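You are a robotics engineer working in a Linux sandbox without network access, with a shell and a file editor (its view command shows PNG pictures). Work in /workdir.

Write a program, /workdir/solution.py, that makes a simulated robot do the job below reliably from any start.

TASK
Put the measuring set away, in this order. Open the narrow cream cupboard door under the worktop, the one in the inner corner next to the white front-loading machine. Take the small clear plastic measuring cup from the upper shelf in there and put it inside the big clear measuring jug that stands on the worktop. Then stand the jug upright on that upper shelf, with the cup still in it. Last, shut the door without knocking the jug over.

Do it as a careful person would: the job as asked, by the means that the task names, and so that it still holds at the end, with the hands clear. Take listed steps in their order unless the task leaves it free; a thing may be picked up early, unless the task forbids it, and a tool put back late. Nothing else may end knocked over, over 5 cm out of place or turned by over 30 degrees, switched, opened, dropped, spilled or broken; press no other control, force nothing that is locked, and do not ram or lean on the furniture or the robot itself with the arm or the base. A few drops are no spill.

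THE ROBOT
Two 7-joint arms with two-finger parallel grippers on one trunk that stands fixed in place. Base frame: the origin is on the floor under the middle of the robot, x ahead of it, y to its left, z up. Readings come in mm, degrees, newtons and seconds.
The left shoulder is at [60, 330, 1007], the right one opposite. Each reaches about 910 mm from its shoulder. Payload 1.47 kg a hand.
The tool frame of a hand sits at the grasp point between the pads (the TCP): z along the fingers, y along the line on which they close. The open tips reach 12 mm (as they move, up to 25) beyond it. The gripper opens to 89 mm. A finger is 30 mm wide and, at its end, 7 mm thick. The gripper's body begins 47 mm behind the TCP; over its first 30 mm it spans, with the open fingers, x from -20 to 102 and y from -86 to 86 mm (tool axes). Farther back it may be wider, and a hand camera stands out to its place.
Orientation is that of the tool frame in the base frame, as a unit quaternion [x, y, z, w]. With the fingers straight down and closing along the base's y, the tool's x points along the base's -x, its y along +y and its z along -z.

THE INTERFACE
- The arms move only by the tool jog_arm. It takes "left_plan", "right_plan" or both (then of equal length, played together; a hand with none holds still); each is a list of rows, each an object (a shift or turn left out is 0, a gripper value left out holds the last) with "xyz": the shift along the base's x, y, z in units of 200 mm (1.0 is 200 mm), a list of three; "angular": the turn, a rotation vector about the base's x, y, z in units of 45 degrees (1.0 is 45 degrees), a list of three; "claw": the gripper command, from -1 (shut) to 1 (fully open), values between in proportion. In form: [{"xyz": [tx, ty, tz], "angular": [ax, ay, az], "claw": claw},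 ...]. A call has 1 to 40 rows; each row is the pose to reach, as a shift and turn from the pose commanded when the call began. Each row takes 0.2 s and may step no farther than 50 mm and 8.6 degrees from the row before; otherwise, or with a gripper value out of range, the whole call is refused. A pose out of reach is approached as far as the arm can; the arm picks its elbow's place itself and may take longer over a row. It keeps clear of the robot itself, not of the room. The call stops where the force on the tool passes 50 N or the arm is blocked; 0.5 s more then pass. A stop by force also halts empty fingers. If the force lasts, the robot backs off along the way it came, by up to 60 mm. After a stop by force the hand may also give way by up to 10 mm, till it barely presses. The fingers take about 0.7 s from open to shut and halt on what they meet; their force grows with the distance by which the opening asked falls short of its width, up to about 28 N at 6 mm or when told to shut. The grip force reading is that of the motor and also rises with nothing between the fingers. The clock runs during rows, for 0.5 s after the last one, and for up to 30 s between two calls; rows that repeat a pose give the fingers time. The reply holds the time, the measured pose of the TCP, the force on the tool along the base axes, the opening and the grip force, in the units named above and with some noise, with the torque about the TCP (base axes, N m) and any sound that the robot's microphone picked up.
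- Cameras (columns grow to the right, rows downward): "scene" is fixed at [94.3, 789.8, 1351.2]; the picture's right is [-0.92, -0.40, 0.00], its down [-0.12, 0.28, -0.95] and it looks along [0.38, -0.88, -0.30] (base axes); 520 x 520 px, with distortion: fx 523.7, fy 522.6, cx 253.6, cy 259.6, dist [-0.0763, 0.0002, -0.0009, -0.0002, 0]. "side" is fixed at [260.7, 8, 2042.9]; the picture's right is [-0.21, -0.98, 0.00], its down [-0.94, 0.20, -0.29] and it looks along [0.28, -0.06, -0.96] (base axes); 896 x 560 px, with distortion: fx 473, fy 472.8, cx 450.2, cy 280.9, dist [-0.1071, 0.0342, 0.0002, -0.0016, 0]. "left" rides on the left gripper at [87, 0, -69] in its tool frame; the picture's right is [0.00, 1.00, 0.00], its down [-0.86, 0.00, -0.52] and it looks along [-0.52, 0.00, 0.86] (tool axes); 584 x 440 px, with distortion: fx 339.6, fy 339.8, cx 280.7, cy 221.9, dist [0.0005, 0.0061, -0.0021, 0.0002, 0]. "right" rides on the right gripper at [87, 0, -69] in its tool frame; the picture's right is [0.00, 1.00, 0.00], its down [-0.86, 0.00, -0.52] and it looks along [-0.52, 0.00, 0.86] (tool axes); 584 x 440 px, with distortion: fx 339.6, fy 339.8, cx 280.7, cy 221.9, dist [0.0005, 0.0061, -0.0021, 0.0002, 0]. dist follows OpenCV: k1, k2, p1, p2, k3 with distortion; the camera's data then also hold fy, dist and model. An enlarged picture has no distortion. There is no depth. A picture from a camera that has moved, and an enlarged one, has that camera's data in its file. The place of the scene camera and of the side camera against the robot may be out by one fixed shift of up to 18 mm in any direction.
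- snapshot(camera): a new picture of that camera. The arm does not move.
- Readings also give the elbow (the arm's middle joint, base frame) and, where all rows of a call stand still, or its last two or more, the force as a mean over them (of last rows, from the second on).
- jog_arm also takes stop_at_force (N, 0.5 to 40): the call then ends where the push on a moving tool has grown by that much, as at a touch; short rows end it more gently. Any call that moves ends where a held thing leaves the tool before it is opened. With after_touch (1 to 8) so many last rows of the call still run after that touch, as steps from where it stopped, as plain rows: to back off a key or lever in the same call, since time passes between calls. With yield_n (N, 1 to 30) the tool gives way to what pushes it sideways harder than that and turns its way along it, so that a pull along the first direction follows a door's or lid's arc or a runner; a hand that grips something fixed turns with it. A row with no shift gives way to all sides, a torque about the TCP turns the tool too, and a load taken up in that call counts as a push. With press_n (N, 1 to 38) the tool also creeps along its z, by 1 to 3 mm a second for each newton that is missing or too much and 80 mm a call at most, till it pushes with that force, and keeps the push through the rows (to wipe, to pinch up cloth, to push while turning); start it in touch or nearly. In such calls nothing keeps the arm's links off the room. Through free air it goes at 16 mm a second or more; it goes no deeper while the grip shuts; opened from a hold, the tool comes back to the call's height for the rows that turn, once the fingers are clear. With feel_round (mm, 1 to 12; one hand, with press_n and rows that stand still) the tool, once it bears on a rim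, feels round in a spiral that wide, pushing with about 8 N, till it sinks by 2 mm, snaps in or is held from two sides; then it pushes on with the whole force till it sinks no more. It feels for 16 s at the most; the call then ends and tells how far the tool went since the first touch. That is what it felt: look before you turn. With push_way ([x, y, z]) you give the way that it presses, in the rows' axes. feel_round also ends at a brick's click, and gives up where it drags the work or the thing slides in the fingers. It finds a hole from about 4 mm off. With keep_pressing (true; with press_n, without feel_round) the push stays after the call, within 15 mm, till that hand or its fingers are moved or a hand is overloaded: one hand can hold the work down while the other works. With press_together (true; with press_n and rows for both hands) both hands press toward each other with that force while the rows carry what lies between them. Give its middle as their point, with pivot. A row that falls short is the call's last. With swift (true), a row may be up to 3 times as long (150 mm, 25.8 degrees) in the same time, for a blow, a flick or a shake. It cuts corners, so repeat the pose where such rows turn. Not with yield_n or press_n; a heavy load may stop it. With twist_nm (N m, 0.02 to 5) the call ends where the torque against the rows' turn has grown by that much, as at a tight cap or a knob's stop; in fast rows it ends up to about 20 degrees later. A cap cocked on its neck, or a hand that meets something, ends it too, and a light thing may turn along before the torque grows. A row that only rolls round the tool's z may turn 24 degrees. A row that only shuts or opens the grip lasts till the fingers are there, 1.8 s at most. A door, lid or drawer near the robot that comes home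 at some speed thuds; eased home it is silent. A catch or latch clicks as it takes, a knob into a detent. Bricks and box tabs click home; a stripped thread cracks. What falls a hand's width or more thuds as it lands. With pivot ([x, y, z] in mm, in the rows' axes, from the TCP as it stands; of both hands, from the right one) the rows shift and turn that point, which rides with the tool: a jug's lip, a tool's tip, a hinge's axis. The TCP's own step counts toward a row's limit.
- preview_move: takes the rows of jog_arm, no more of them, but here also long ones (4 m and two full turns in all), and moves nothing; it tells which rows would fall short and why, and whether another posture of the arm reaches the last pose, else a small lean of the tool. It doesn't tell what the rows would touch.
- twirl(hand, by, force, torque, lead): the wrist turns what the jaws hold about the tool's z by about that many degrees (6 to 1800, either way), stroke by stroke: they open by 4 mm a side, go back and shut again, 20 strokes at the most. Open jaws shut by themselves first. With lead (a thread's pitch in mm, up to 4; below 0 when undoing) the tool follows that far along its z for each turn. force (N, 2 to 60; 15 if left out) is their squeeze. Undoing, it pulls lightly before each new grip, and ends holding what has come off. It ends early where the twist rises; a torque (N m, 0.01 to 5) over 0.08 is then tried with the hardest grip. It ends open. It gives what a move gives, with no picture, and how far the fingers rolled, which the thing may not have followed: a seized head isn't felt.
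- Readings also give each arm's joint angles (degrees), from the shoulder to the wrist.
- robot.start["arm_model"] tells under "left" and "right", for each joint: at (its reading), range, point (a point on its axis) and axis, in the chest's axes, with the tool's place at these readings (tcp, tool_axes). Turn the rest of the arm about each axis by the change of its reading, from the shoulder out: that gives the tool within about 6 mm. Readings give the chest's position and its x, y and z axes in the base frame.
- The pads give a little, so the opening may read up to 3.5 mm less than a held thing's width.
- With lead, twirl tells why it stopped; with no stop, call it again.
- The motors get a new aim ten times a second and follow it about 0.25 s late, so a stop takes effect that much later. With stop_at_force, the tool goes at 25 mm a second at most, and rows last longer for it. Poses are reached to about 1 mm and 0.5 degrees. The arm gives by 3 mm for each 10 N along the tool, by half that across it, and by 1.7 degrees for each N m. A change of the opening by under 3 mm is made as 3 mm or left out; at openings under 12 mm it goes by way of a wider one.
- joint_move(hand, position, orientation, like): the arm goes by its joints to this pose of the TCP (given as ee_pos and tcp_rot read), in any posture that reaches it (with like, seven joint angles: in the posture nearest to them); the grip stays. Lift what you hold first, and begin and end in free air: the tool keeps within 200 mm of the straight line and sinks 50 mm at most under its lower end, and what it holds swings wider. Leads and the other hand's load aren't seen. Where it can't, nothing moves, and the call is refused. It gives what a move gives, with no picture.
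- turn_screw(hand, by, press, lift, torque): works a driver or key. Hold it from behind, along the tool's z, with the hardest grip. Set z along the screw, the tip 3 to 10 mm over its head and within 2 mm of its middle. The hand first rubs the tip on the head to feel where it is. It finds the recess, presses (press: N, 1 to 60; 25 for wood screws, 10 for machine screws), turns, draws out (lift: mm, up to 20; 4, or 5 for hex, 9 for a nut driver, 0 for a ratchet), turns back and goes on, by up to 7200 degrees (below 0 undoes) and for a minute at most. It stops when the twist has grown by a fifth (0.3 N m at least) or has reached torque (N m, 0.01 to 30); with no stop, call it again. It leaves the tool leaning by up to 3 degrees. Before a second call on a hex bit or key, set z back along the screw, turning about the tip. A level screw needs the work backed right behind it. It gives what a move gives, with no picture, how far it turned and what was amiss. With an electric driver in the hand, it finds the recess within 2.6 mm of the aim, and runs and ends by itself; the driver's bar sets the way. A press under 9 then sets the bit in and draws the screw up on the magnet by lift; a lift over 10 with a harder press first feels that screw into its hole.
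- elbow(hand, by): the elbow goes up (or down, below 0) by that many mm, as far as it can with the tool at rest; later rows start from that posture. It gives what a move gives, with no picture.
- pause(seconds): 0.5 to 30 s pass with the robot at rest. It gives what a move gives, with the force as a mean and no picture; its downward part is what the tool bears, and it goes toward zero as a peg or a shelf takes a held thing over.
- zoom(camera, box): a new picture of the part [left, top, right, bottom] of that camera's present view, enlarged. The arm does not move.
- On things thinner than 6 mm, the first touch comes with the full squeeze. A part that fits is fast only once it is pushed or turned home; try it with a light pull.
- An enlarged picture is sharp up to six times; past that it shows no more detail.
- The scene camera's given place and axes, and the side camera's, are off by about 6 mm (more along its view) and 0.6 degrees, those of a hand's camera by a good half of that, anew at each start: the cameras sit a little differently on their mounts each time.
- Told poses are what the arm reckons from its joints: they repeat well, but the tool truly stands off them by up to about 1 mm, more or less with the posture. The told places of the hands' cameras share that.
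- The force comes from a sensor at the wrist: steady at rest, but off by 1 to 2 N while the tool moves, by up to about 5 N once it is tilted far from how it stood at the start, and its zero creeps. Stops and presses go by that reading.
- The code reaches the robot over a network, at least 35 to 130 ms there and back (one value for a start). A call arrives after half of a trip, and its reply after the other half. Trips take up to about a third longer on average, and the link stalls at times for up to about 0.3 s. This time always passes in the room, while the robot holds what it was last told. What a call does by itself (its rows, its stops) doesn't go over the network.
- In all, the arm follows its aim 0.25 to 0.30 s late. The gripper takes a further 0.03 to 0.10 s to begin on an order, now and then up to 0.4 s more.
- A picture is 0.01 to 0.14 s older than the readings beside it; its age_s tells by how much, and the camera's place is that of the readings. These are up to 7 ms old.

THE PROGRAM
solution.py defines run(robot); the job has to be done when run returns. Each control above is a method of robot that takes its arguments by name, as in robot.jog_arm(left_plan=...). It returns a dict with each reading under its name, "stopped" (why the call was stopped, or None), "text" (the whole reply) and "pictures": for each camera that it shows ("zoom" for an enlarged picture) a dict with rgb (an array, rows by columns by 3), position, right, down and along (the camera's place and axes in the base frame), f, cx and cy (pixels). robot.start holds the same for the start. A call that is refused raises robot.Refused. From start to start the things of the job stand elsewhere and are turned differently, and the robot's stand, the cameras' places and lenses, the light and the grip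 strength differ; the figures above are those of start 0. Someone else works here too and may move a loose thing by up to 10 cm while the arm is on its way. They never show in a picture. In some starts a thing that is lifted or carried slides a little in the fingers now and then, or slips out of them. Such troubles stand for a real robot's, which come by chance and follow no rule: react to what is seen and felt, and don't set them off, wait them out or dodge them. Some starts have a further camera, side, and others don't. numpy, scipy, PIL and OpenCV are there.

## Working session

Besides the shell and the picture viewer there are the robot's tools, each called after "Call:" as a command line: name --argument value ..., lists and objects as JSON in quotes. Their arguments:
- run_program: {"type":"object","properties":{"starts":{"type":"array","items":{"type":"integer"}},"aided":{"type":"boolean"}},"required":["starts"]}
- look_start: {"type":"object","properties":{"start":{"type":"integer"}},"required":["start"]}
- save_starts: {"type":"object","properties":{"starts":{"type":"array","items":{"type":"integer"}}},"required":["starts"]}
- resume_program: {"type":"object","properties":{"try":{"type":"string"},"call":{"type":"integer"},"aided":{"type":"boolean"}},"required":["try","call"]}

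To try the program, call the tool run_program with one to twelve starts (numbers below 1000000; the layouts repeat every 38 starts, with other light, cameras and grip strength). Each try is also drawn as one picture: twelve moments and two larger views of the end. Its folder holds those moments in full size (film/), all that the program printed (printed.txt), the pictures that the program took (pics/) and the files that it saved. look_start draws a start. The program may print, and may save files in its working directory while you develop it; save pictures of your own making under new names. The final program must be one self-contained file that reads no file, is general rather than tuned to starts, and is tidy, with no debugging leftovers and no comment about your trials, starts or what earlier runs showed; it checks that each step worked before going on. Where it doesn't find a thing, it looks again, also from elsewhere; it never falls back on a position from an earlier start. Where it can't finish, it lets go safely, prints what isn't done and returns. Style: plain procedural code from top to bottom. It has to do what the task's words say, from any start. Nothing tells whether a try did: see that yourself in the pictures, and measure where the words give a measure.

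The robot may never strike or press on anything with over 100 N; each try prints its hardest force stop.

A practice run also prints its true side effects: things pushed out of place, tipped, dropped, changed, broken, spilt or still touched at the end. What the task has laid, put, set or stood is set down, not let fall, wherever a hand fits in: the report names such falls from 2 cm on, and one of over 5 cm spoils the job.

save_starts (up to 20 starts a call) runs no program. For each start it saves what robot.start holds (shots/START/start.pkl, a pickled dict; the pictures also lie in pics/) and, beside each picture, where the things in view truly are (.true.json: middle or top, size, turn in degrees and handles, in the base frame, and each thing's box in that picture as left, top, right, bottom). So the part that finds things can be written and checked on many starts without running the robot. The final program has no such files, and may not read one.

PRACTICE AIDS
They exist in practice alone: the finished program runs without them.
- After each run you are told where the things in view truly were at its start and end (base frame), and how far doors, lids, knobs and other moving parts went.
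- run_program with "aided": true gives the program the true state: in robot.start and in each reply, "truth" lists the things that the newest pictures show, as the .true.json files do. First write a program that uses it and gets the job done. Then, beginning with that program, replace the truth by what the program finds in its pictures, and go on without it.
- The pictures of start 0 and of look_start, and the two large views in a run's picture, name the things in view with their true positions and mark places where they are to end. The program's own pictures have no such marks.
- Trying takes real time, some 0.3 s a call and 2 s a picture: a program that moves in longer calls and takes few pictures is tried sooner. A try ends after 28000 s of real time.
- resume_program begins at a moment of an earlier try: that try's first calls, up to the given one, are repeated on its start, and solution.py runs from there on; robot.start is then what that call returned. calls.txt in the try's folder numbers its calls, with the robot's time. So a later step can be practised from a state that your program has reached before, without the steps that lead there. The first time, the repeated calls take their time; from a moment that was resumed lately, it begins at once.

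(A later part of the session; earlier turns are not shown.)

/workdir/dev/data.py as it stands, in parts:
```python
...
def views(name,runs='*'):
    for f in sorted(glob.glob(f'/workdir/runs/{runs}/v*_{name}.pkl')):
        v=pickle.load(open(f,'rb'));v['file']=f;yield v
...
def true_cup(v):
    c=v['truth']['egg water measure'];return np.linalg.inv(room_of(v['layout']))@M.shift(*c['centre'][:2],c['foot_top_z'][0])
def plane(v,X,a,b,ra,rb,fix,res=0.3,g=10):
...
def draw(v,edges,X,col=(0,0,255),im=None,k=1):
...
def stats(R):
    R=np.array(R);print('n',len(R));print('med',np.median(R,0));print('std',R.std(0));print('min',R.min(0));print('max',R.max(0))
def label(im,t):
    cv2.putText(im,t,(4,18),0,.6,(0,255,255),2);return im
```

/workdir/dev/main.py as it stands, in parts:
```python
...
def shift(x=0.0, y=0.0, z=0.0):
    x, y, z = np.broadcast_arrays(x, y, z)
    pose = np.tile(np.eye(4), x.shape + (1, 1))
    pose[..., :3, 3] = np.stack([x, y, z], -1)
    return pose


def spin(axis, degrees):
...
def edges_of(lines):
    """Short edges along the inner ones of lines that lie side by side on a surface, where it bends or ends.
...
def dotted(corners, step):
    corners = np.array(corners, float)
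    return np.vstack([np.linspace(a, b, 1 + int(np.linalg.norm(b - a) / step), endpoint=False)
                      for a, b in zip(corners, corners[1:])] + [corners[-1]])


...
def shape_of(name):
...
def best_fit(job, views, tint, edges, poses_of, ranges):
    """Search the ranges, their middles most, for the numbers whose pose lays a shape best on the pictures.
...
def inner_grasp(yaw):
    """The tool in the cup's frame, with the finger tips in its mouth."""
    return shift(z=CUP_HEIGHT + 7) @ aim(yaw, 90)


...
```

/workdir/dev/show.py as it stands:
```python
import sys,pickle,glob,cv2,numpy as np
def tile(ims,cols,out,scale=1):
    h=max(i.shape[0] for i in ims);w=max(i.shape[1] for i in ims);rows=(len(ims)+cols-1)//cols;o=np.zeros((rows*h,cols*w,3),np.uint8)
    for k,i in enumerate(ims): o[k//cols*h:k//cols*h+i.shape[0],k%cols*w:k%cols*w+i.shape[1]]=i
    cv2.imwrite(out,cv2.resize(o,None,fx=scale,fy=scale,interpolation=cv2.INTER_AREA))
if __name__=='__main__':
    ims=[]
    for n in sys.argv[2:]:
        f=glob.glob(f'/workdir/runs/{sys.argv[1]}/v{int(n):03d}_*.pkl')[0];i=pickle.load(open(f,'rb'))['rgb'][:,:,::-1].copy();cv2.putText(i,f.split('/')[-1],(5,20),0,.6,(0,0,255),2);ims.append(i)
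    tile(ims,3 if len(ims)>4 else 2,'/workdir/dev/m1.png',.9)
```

View /workdir/dev/m1.png

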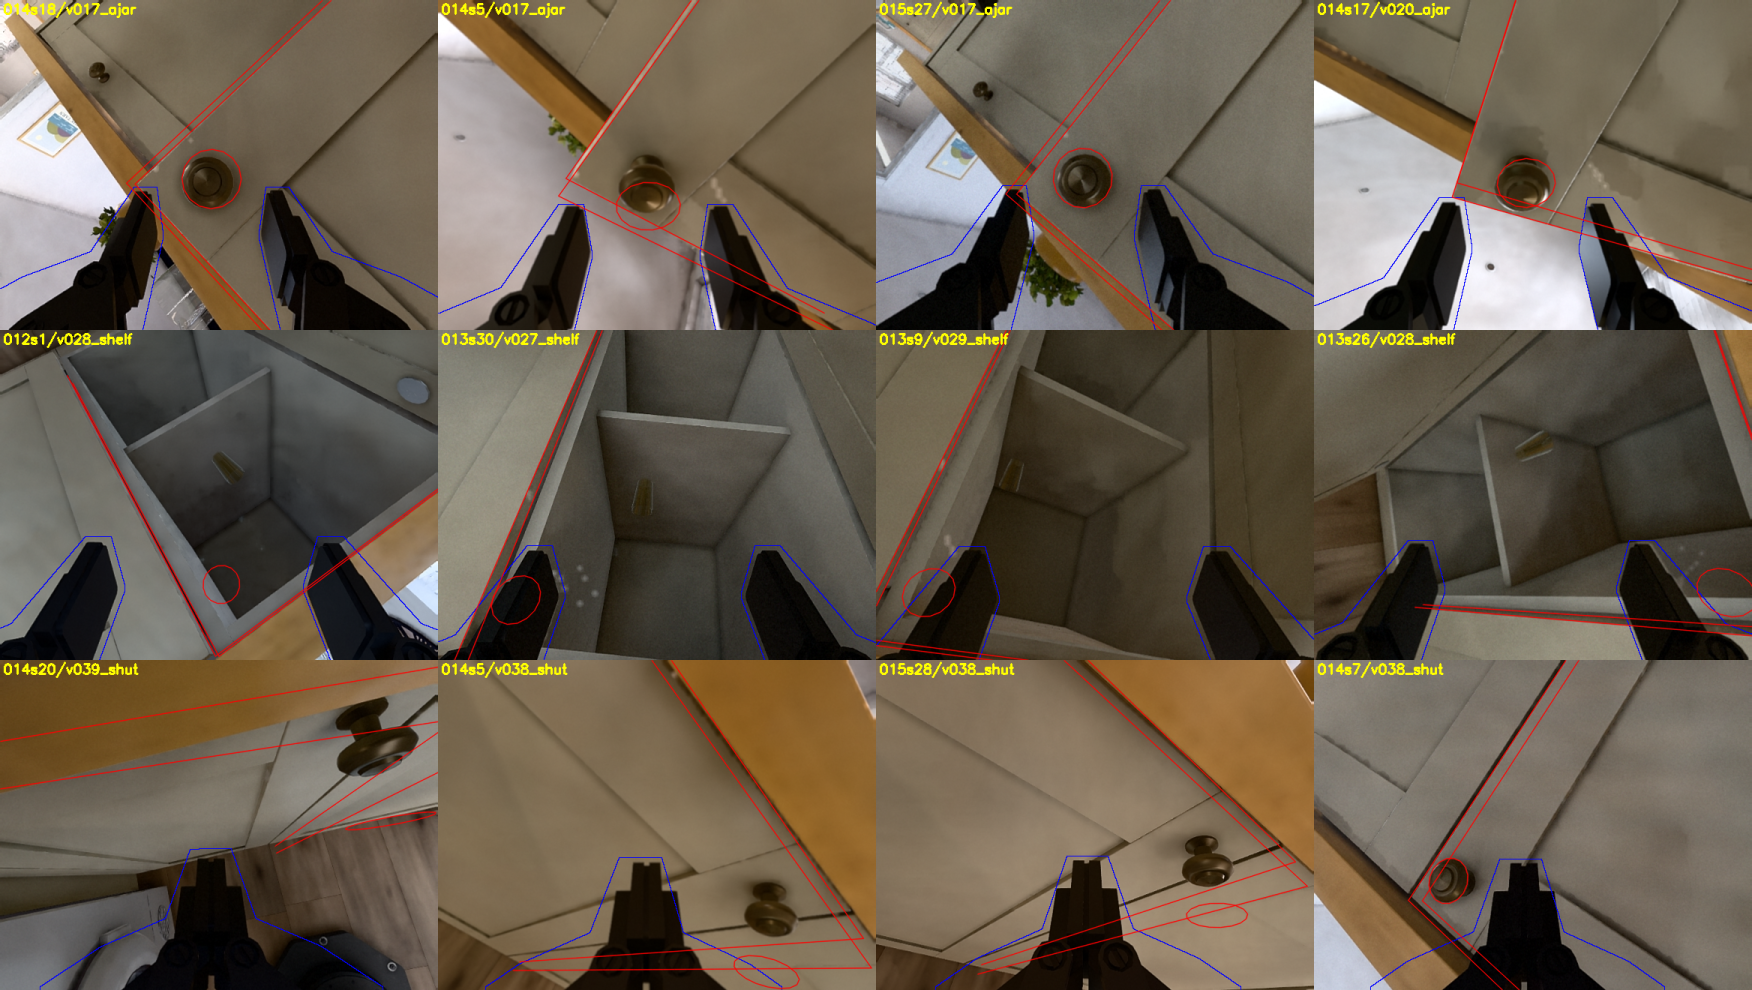

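```bash
cd /workdir/dev; grep -h "HOME" /workdir/runs/*/printed.txt | tr '\n' ' ' | cut -c1-1200; echo; grep -B4 -h "^widen" /workdir/runs/025_start{4,5,11}/printed.txt | cut -c1-150; grep -B3 -h HOME /workdir/runs/025_start{4,5}/printed.txt | cut -c1-250
cat > c18.py <<'E'
from data import *
import show,sys
E=M.shape_of('cup');ims=[]
for v in map(cal,[*views('heldcup'),*views('cupnear','02[25]*')]):
    if 'egg water measure' not in v['truth']: continue
    T=true_cup(v)
    if v.get('held'): X0=v['tool']@np.linalg.inv(v['held'][1])
    elif v['gap']<5 and T[2,3]==936: X0=v['tool']@np.linalg.inv(M.inner_grasp(0))
    else: continue
    pads=v['tool']@M.shift(z=10)
    X,q,n=M.best_fit(J,[v],M.YELLOWER,E,lambda x,z,a,b:pads@M.shift(x,0,z)@M.spin('y',a)@M.spin('x',b)@np.linalg.inv(pads)@X0,[(-15,15),(-12,12),(-15,15),(-4,4)])
    print(v['tag'],v['gap'],'fit',(X-T)[:3,3],'belief',(X0-T)[:3,3],'tilt',round(np.degrees(np.arccos(X[2,2]))),v['truth']['egg water measure']['tilt'],round(q,2),round(n,2));ims.append(label(draw(v,E,X),v['tag']))
show.tile(ims,6,'m1.png',.5)
R=[]
l=M.dotted([(0,-369.5,885),(0,-369.5,770)],8);E=M.edges_of([l+[0,d,0] for d in (1.2,1.2,-1.2,-1.2)])
for v in map(cal,views('knob')):
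    X,q,n=M.best_fit(J,[v],M.DARKER,E,lambda y:M.shift(0,y),[(-20,28)]);R.append([X[1,3],q,n,*(v['pose'][:3,3]-[0,-369,852])])
stats(R);R=np.array(R);print(R[np.argsort(-abs(R[:,0]))[:8]])
E
OMP_NUM_THREADS=1 python3 c18.py
```

```text
HOME [-0.6 -0.1 -0.3] HOME [-1.2  1.  -0.3] HOME [-0.6  0.1  0.1] HOME [-0.8 -0.5 -0.2] HOME [-0.6  0.5 -0.8] HOME [0.2 0.4 0.3] HOME [-1.   0.3 -0.8] HOME [-2.   0.7  0.1] HOME [-0.5  0.2  0.4] HOME [-0.5  0.9  0.5] HOME [-1.  -0.1  0.1] HOME [-1.2  0.2  0.8] HOME [-0.3 -0.7 -0.4] HOME [-0.9 -1.2  1.3] HOME [-1.4  0.3 -0.1] HOME [-0.8  1.1  0.5] HOME [-0.4  0.3  0.2] HOME [ 0.  -0.3 -0.4] HOME [-0.9  0.5 -0.4] HOME [-0.8  0.2  1.2] HOME [-1.4  1.1  0.2] HOME [-0.7 -0.4 -0. ] HOME [-1.3  0.5 -0.7] HOME [-1.6 -0.   0.3] HOME [-1.4  0.6  1.1] HOME [-0.2  1.  -0. ] HOME [-1.3  0.5  0.4] HOME [-0.3  0.1  0.4] HOME [-1.   0.8 -0.3] 

  [15] elbow {'hand': 'right', 'by': np.float64(-8.27370513449091)} t 38.9 p [ -67.2 -330.6  982.8] F [-0.1 -0.1  0. ] gap 0.0  
  [16] jog_arm {'right_plan': 7} t 41.0 p [ -67.6 -330.2  891.6] F [-0.3  0.  -0.1] gap 0.0  
  [17] jog_arm {'right_plan': 24} t 46.5 p [-303.9 -141.7  892.1] F [-0.2 -0.2 -0.2] gap 0.0  
  [18] jog_arm {'right_plan': 7} t 48.5 p [-295.8 -158.3  982.9] F [-0.1 -0.1 -0.6] gap 0.0  
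widen True 70.0
--
  [14] jog_arm {'right_plan': 13} t 35.0 p [ -61.9 -323.4  982.5] F [ 0.5 -0.2 -0.2] gap 0.0  
  [15] jog_arm {'right_plan': 7} t 37.0 p [ -62.9 -322.9  892.3] F [ 0.1 -0.6  0. ] gap 0.0  
  [16] jog_arm {'right_plan': 24} t 42.5 p [-298.5 -145.5  892.8] F [ 0.6 -1.1 -0.2] gap 0.0  
  [17] jog_arm {'right_plan': 7} t 44.4 p [-291.4 -160.2  982.5] F [-0.1 -0.2 -0.6] gap 0.0  
widen True 70.0
--
  [17] jog_arm {'right_plan': 13} t 39.5 p [ -64.6 -328.4  982.8] F [-0.2  0.1  0. ] gap 0.0  
  [18] jog_arm {'right_plan': 7} t 41.6 p [ -63.9 -329.2  893. ] F [-0.  -0.3  0.1] gap 0.0  
  [19] jog_arm {'right_plan': 24} t 47.1 p [-301.9 -143.8  893.6] F [ 0.4 -0.4  0.1] gap 0.0  
  [20] jog_arm {'right_plan': 7} t 49.2 p [-293.4 -161.1  983. ] F [ 0.4  0.2 -0.2] gap 0.0  
widen True 70.0
  [133] jog_arm {'right_plan': 7} t 316.5 p [-275.3  -57.2  888. ] F [ 0.1 -0.1 -0.1] gap 0.0  
  [134] jog_arm {'right_plan': 21} t 321.3 p [ -76.1 -264.6  864.4] F [-0.  -0.1 -0.1] gap 0.0  
  [135] jog_arm {'right_plan': 16, 'stop_at_force': 10} t 325.1 p [ -28.6 -269.5  860.4] F [-0.6 -0.3  0. ] gap 0.0 STOP stopped in row 16 (right hand): the force on the tool changed by as much as was asked; the commanded pose now lies on the row's l
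HOME [-0.3  0.1  0.4]
--
  [162] jog_arm {'right_plan': 7} t 367.7 p [-232.6  -50.1  890.8] F [ 0.4 -0.6  0.2] gap 0.0  
  [163] jog_arm {'right_plan': 18} t 371.9 p [ -69.9 -229.8  853.2] F [ 0.6 -0.1 -0.5] gap 0.0  
  [164] jog_arm {'right_plan': 14, 'stop_at_force': 10} t 375.2 p [ -30.9 -233.7  846.4] F [-0.6 -0.5  0.1] gap 0.0 STOP stopped in row 14 (right hand): the force on the tool changed by as much as was asked; the commanded pose now lies on the row's l
HOME [-1.   0.8 -0.3]
020s1/v036_heldcup 43.5 fit [ 1.35 -0.12  2.03] belief [-1.35  0.62 -1.84] tilt 2 0 1.12 0.53
020s1/v059_heldcup 9.9 fit [11.99 -1.92  8.31] belief [10.53  1.26 12.24] tilt 17 17 1.09 0.67
020s15/v122_heldcup 44.5 fit [-0.03  0.68  4.37] belief [-1.01  0.09  0.71] tilt 2 0 1.14 0.5
020s15/v144_heldcup 9.9 fit [ 3.98 -1.12  3.63] belief [2.08 0.18 6.08] tilt 5 4 1.12 0.62
020s22/v048_heldcup 43.9 fit [18.86 -7.75  5.1 ] belief [-0.89  0.16 -1.35] tilt 15 2 1.0 0.53
020s4/v044_heldcup 42.9 fit [ 9.36 -1.29 -7.64] belief [  0.5   -0.11 -10.87] tilt 6 1 0.95 0.31
020s4/v066_heldcup 10.3 fit [5.73 8.26 7.08] belief [ 3.94 10.13  6.87] tilt 15 15 0.96 0.65
022s22/v043_heldcup 43.5 fit [-1.74  2.09  0.33] belief [-0.66 -0.1  -8.05] tilt 3 1 0.95 0.46
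022s22/v064_heldcup 20.7 fit [0.71 1.69 2.82] belief [-0.16 -0.17  0.  ] tilt 1 0 1.01 0.41
022s22/v110_heldcup 20.7 fit [14.53  4.44 13.41] belief [12.07  2.4   9.23] tilt 22 20 0.88 0.42
022s4/v047_heldcup 44.8 fit [0.33 0.08 1.62] belief [-0.03  0.4  -0.92] tilt 1 0 0.93 0.39
022s4/v068_heldcup 20.9 fit [13.94  0.16 13.14] belief [11.71  2.15 10.45] tilt 18 18 1.05 0.42
025s11/v109_heldcup 43.2 fit [  4.16  -3.95 -13.52] belief [  0.23  -0.62 -10.09] tilt 2 2 0.66 0.53
025s11/v134_heldcup 16.4 fit [13.21 -1.19 11.73] belief [11.52 -3.28  8.21] tilt 19 17 1.03 0.37
025s15/v104_heldcup 44.5 fit [-2.51  2.68  5.74] belief [0.94 0.37 0.43] tilt 3 0 1.09 0.52
025s15/v126_heldcup 16.1 fit [1.47 1.83 4.34] belief [1.45 0.79 0.77] tilt 2 2 1.09 0.36
025s4/v046_heldcup 43.7 fit [-2.04  2.87  5.91] belief [-1.46  1.05 -4.78] tilt 2 5 1.29 0.26
025s4/v081_heldcup 16.3 fit [10.81  4.62 12.61] belief [8.12 8.65 8.19] tilt 19 18 1.17 0.38
025s5/v103_heldcup 44.9 fit [ 5.12 -3.2   0.23] belief [-0.65  0.37 -0.19] tilt 3 1 1.16 0.56
025s5/v126_heldcup 16.4 fit [10.95 -0.23 10.99] belief [ 8.59 -1.03  8.33] tilt 17 13 1.11 0.36
022s22/v053_cupnear 0.0 fit [17.59 -1.08 54.68] belief [ 0.57 -0.07 65.8 ] tilt 7 0 0.47 0.84
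022s22/v069_cupnear 0.0 fit [ 0.81 17.71 65.84] belief [ 0.34 -0.81 75.  ] tilt 7 0 0.46 0.84
022s22/v096_cupnear 0.0 fit [19.   -2.82 57.93] belief [ 0.22 -0.44 66.4 ] tilt 10 0 0.43 0.83
022s4/v057_cupnear 0.0 fit [ 16.41 -11.49  55.37] belief [-0.05 -0.2  65.9 ] tilt 9 0 0.5 0.83
025s11/v119_cupnear 0.0 fit [12.25 13.71 55.94] belief [ 0.15 -0.33 65.9 ] tilt 14 0 0.39 0.73
025s15/v116_cupnear 0.0 fit [12.14 11.81 54.41] belief [-0.07  0.22 65.6 ] tilt 7 0 0.46 0.84
025s4/v070_cupnear 0.0 fit [-18.65   1.69  55.06] belief [-0.01 -0.29 66.1 ] tilt 8 0 0.53 0.83
025s5/v114_cupnear 0.0 fit [15.32 -4.39 58.23] belief [ 0.21 -0.16 66.  ] tilt 3 0 0.49 0.84
n 37
med [  -0.36    0.95    1.   -130.74   39.72  -29.03]
std [ 1.92  0.22  0.1  27.59 39.54 63.52]
min [  -7.66    0.45    0.56 -169.53  -18.5  -103.73]
max [  4.45   1.43   1.   -67.67 134.63 111.54]
[[  -7.66    0.48    1.    -73.72  121.1    92.32]
 [   4.45    1.03    0.91 -145.69   72.78  -30.75]
 [  -3.47    0.53    1.    -78.39   98.26  111.54]
 [  -2.28    1.08    0.91 -125.29  110.09   55.55]
 [   2.28    0.92    1.   -163.12   38.1   -20.28]
 [  -2.27    0.54    1.    -67.67  134.63   84.44]
 [   1.85    1.23    1.   -129.16   46.51  -89.58]
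 [  -1.84    0.99    1.   -128.36   87.55  -71.54]]
```

View /workdir/dev/m1.png

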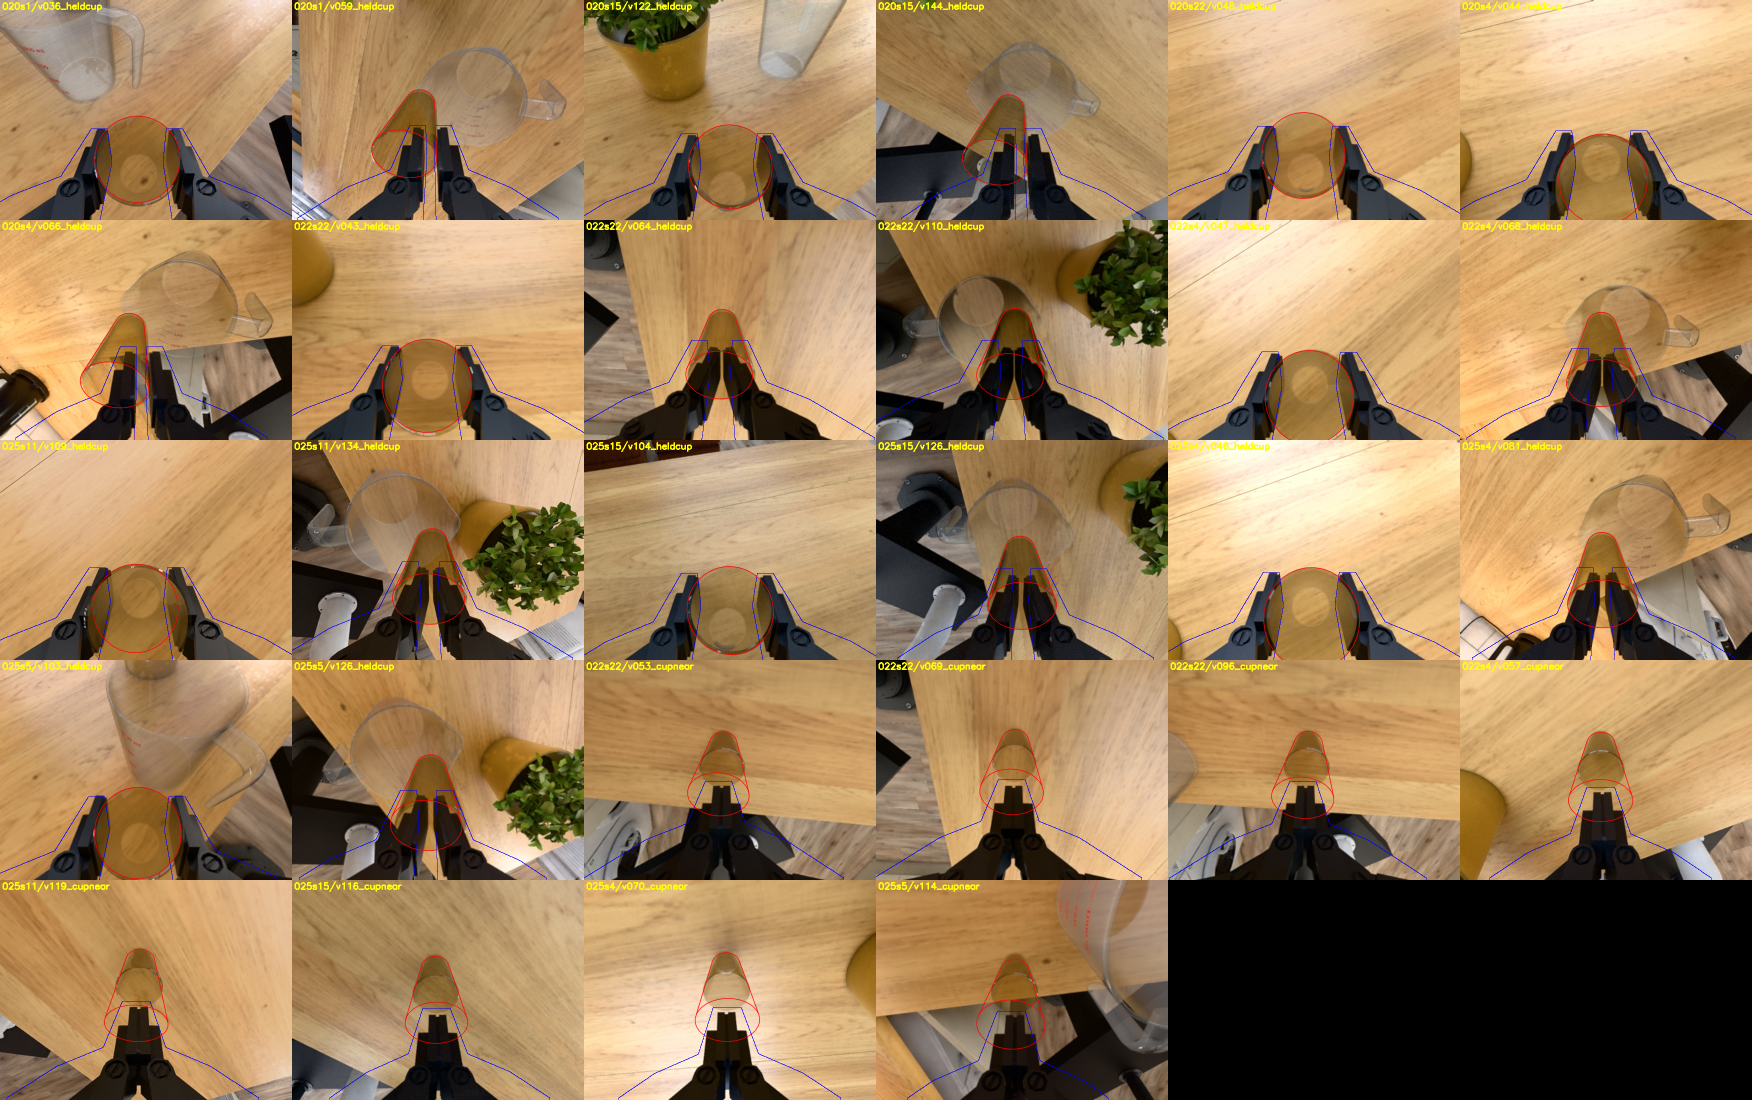

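Call:
run_program --starts '[4,5,22,21]' --aided true

```text
start 4: the program ran to its end; ended at 339 s after 141 calls; force stops 0; side effects: none; picture: runs/026_start4/film.png
truly, at the start (base frame, mm): corner cupboard door middle [604.0, -120.0, 530.0], turned to 0.0 degrees (shut 0.0, open 72.0); measuring jug middle [642.0, -237.0, 1008.0], turned -163.0 degrees
truly, at the end (base frame, mm): corner cupboard door middle [604.0, -120.0, 530.0], turned to -0.0 degrees (shut 0.0, open 72.0); egg water measure middle [781.0, -262.0, 575.0], turned 162.0 degrees; measuring jug middle [768.0, -253.0, 605.0], turned 159.0 degrees; top corner cupboard shelf top [823.0, -337.0, 533.0], turned -135.0 degrees
truly, parts that move: corner cupboard door turns from 0 (shut) to 72 (open) degrees: 0 at the start, 0 to 69.2 on the way, -0 at the end; tumble dryer start button slides from 0 (shut) to 2 (open) mm: -0 at the start, -0 to -0 on the way, -0 at the end; tumble dryer power button slides from 0 (shut) to 2 (open) mm: -0 at the start, -0 to -0 on the way, -0 at the end; tumble dryer programme dial turns from 0 (shut) to 300 (open) degrees: -0 at the start, -0 to -0 on the way, -0 at the end; tumble dryer door turns from 0 (shut) to 100 (open) degrees: 0 at the start, 0 to 0 on the way, 0 at the end

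start 5: the program ran to its end; ended at 448 s after 184 calls; force stops 0; side effects: none; picture: runs/026_start5/film.png
truly, at the start (base frame, mm): corner cupboard door middle [604.0, -120.0, 530.0], turned to 0.0 degrees (shut 0.0, open 72.0); measuring jug middle [824.0, -247.0, 1008.0], turned 59.0 degrees
truly, at the end (base frame, mm): corner cupboard door middle [604.0, -120.0, 530.0], turned to -0.0 degrees (shut 0.0, open 72.0); egg water measure middle [712.0, -262.0, 575.0], turned 42.0 degrees; measuring jug middle [702.0, -252.0, 605.0], turned 144.0 degrees; top corner cupboard shelf top [823.0, -337.0, 533.0], turned -135.0 degrees
truly, parts that move: corner cupboard door turns from 0 (shut) to 72 (open) degrees: 0 at the start, 0 to 69.4 on the way, -0 at the end; tumble dryer programme dial turns from 0 (shut) to 300 (open) degrees: -0 at the start, -0 to -0 on the way, -0 at the end; tumble dryer power button slides from 0 (shut) to 2 (open) mm: -0 at the start, -0 to -0 on the way, -0 at the end; tumble dryer start button slides from 0 (shut) to 2 (open) mm: -0 at the start, -0 to -0 on the way, -0 at the end; tumble dryer door turns from 0 (shut) to 100 (open) degrees: 0 at the start, 0 to 0 on the way, 0 at the end; dishwasher door turns from 0 (shut) to 88 (open) degrees: -0 at the start, -0 to -0 on the way, -0 at the end

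start 22: the program ran to its end; ended at 372 s after 160 calls; force stops 0; side effects: none; picture: runs/026_start22/film.png
truly, at the start (base frame, mm): corner cupboard door middle [675.0, -261.0, 530.0], turned to 0.0 degrees (shut 0.0, open 72.0); measuring jug middle [610.0, -421.0, 1008.0], turned 144.0 degrees
truly, at the end (base frame, mm): corner cupboard door middle [675.0, -261.0, 530.0], turned to -0.0 degrees (shut 0.0, open 72.0); egg water measure middle [797.0, -389.0, 575.0], turned 111.0 degrees; measuring jug middle [782.0, -383.0, 605.0], turned 160.0 degrees; top corner cupboard shelf top [894.0, -479.0, 533.0], turned -135.0 degrees
truly, parts that move: corner cupboard door turns from 0 (shut) to 72 (open) degrees: 0 at the start, 0 to 70.6 on the way, -0 at the end; tumble dryer start button slides from 0 (shut) to 2 (open) mm: -0 at the start, -0 to -0 on the way, -0 at the end; tumble dryer power button slides from 0 (shut) to 2 (open) mm: -0 at the start, -0 to -0 on the way, -0 at the end; tumble dryer programme dial turns from 0 (shut) to 300 (open) degrees: -0 at the start, -0 to -0 on the way, -0 at the end; tumble dryer door turns from 0 (shut) to 100 (open) degrees: 0 at the start, 0 to 0 on the way, 0 at the end; dishwasher door turns from 0 (shut) to 88 (open) degrees: -0 at the start, -0 to -0 on the way, -0 at the end; washing machine start button slides from 0 (shut) to 2 (open) mm: -0 at the start, -0 to -0 on the way, -0 at the end

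start 21: the program ran to its end; ended at 360 s after 155 calls; force stops 0; side effects: none; picture: runs/026_start21/film.png
truly, at the start (base frame, mm): corner cupboard door middle [710.0, -84.0, 530.0], turned to 0.0 degrees (shut 0.0, open 72.0); measuring jug middle [775.0, -295.0, 1008.0], turned -154.0 degrees
truly, at the end (base frame, mm): corner cupboard door middle [710.0, -84.0, 530.0], turned to -0.0 degrees (shut 0.0, open 72.0); egg water measure middle [855.0, -196.0, 575.0], turned 91.0 degrees; measuring jug middle [841.0, -185.0, 605.0], turned 146.0 degrees; top corner cupboard shelf top [929.0, -302.0, 533.0], turned -135.0 degrees
truly, parts that move: corner cupboard door turns from 0 (shut) to 72 (open) degrees: 0 at the start, 0 to 69.4 on the way, -0 at the end; tumble dryer power button slides from 0 (shut) to 2 (open) mm: -0 at the start, -0 to -0 on the way, -0 at the end; tumble dryer start button slides from 0 (shut) to 2 (open) mm: -0 at the start, -0 to -0 on the way, -0 at the end; tumble dryer programme dial turns from 0 (shut) to 300 (open) degrees: -0 at the start, -0 to -0 on the way, -0 at the end; tumble dryer door turns from 0 (shut) to 100 (open) degrees: 0 at the start, 0 to 0 on the way, 0 at the end; dishwasher door turns from 0 (shut) to 88 (open) degrees: -0 at the start, -0 to -0 on the way, -0 at the end
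```

```bash
cd /workdir; ls; ls dev dev/src; wc -l dev/main.py dev/src/*; cat dev/lg.sh; cat dev/s_full.py; cat dev/spy.py; cat dev/build.sh
```

```text
dev
pics
runs
shots
solution.py
start0
dev:
__pycache__
all6.sh
base.py
build.sh
c1.py
c10.py
c11.py
c12.py
c13.py
c14.py
c15.py
c16.py
c17.py
c18.py
c2.py
c3.py
c4.py
c5.py
c6.py
c7.py
c8.py
c9.py
core0.py
cups.py
data.py
diag.py
ed.py
env.py
fake0.py
harness.py
kin.py
kin0.py
lg.sh
m1.png
m2.png
main.py
mont.py
mounts.pkl
ov.py
probe.py
s_full.py
s_grip.py
s_handle.py
show.py
sim.py
spy.py
src
src_aided
summ.py
t1.py
t10.py
t11.py
t12.py
t13.py
t14.py
t2.py
t3.py
t4.py
t5.py
t6.py
t7.py
t8.py
t9.py
vis.py

dev/src:
10_head.py
20_plan.py
30_move.py
40_see.py
45_find.py
48_things.py
50_door.py
60_ways.py
70_steps.py
80_run.py
  1533 dev/main.py
   254 dev/src/10_head.py
   301 dev/src/20_plan.py
   173 dev/src/30_move.py
    64 dev/src/40_see.py
   101 dev/src/45_find.py
   140 dev/src/48_things.py
   110 dev/src/50_door.py
   117 dev/src/60_ways.py
   248 dev/src/70_steps.py
    25 dev/src/80_run.py
  3066 total
#!/bin/bash
grep -v "snapshot\|\] zoom\|\] elbow\|^ *$" /workdir/runs/$1/printed.txt | sed "s/jog_arm {'right_plan': //; s/jog_arm {'left_plan': /L/; s/'stop_at_force'/f/; s/  */ /g" | cut -c1-${W:-150}
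import sys;sys.path.insert(0,'/workdir/dev')
import spy
def run(robot): spy.go(robot)
"""Development only: logs calls, plans and fits of main.py."""
import os
os.environ['OMP_NUM_THREADS']='1'
import sys,time,pickle,numpy as np,cv2,traceback
import main as M, harness, data, sim, vis
np.set_printoptions(precision=1,suppress=True,linewidth=200)
def wrap(name,f):
    o=getattr(M,name);o=getattr(o,'orig',o)
    def g(*a,**k): return f(o,*a,**k)
    g.orig=o;g.__name__=name;setattr(M,name,g)
KEY={'jug':'measuring jug','cup':'egg water measure'}
def true_line(job,name):
    t=job['robot'].T.get(KEY[name])
    if not t: return ''
    c=M.apply(job['base'],np.array([t['centre']],float))[0];s=''
    if name=='jug':
        h=M.apply(job['base'],np.array(t['handles'],float))[0];a=M.heading_of(h-c);c=c-15.2*M.spin('z',a)[:3,0];s=f'yaw {a:.0f}'
    return f"| true {c[:2]} z {t['foot_top_z'][0]} {s} tilt {t['tilt']}"
def install():
    def best_fit(o,job,views,tint,edges,poses_of,ranges):
        r=o(job,views,tint,edges,poses_of,ranges);rb=job['robot'];rb.job=job;fr=sys._getframe(2);who=fr.f_code.co_name;name=fr.f_locals.get('name','')
        if who!='calibrate_camera':
            v=views[0];print(f'   FIT[{rb.n}] {who} {name} {r[0][:3,3]} yaw {M.heading_of(r[0][:,0]):.0f} tilt {np.degrees(np.arccos(r[0][2,2].clip(-1,1))):.0f} q {r[1]:.2f} share {r[2]:.2f}',true_line(job,name) if name else '')
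            cv2.imwrite(f'f{rb.n:03d}.jpg',data.label(data.draw(v,edges,r[0]),f'{rb.n} {who} {r[1]:.2f}'))
            pickle.dump({**v,'truth':dict(rb.T),'room':job['room'],'fit':r,'name':name,'held':job['held'],'belief':dict(job['things']),'guess':fr.f_locals.get('guess'),'ranges':ranges,'tint':tint,'tool':fr.f_locals.get('tool')},open(f'w{rb.n:03d}_{who}.pkl','wb'))
        return r
    wrap('best_fit',best_fit)
    def fit_held(o,job,side,*a):
        r=o(job,side,*a);d=M.difference(np.eye(4),job['held'][1]@np.linalg.inv(r[0]));s=''
        if job['held'][0]=='jug' and KEY['jug'] in job['robot'].T:
            X=M.tool_pose(job,side)@np.linalg.inv(r[0]);e=M.difference(np.eye(4),np.linalg.inv(harness.fit_true_jug(job['robot'].T[KEY['jug']],job['base'],X))@X);s=f'error {e[0]} {e[1]}'
        print('   in hand moved',*d,s);return r
    wrap('fit_held',fit_held)
    def plan(o,job,side,task):
        t=time.time();r=o(job,side,task);print('   route',side,len(task['room']),r and sim.route_least(job,side,r),round(time.time()-t,1));return r
    wrap('plan_route',plan)
    def options(o,job,side,maker,*d):
        t=time.time();r=o(job,side,maker,*d);print('   options',side,maker.__name__,r and (len(r['room']),round(r['room'].max())),round(time.time()-t,1));return r
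    wrap('options',options)
    def step(o,job,*a):
        n=o.__name__;job['robot'].job=job
        if n in('nest_cup','shelve_jug','shut_door','open_door','fetch_cup','lower_cup_into_jug','cover_and_draw'):
            pickle.dump({k:v for k,v in job.items() if k not in('robot','stock')},open(f"job{job['robot'].n:03d}_{n}.pkl",'wb'))
        print('>>',n,*[x for x in a if isinstance(x,(str,float,int))]);r=o(job,*a);print('<<',n,r);return r
    for n in 'survey search open_door nest_cup shelve_jug shut_door fetch_cup draw_cup_near cover_and_draw restage_jug set_aside pick lower lower_cup_into_jug lose_hold let_go'.split():
        if hasattr(M,n): wrap(n,step)
def go(robot,f=None):
    install();t=time.time();rb=harness.Log(robot)
    try: (f or M.run)(rb)
    except Exception: print('CRASH',traceback.format_exc())
    print('END real',round(time.time()-t),'clock',rb.job and rb.job['reading']['clock']);print(' '*3000)
#!/bin/bash
cat /workdir/dev/src/*.py > /workdir/dev/main.py
```

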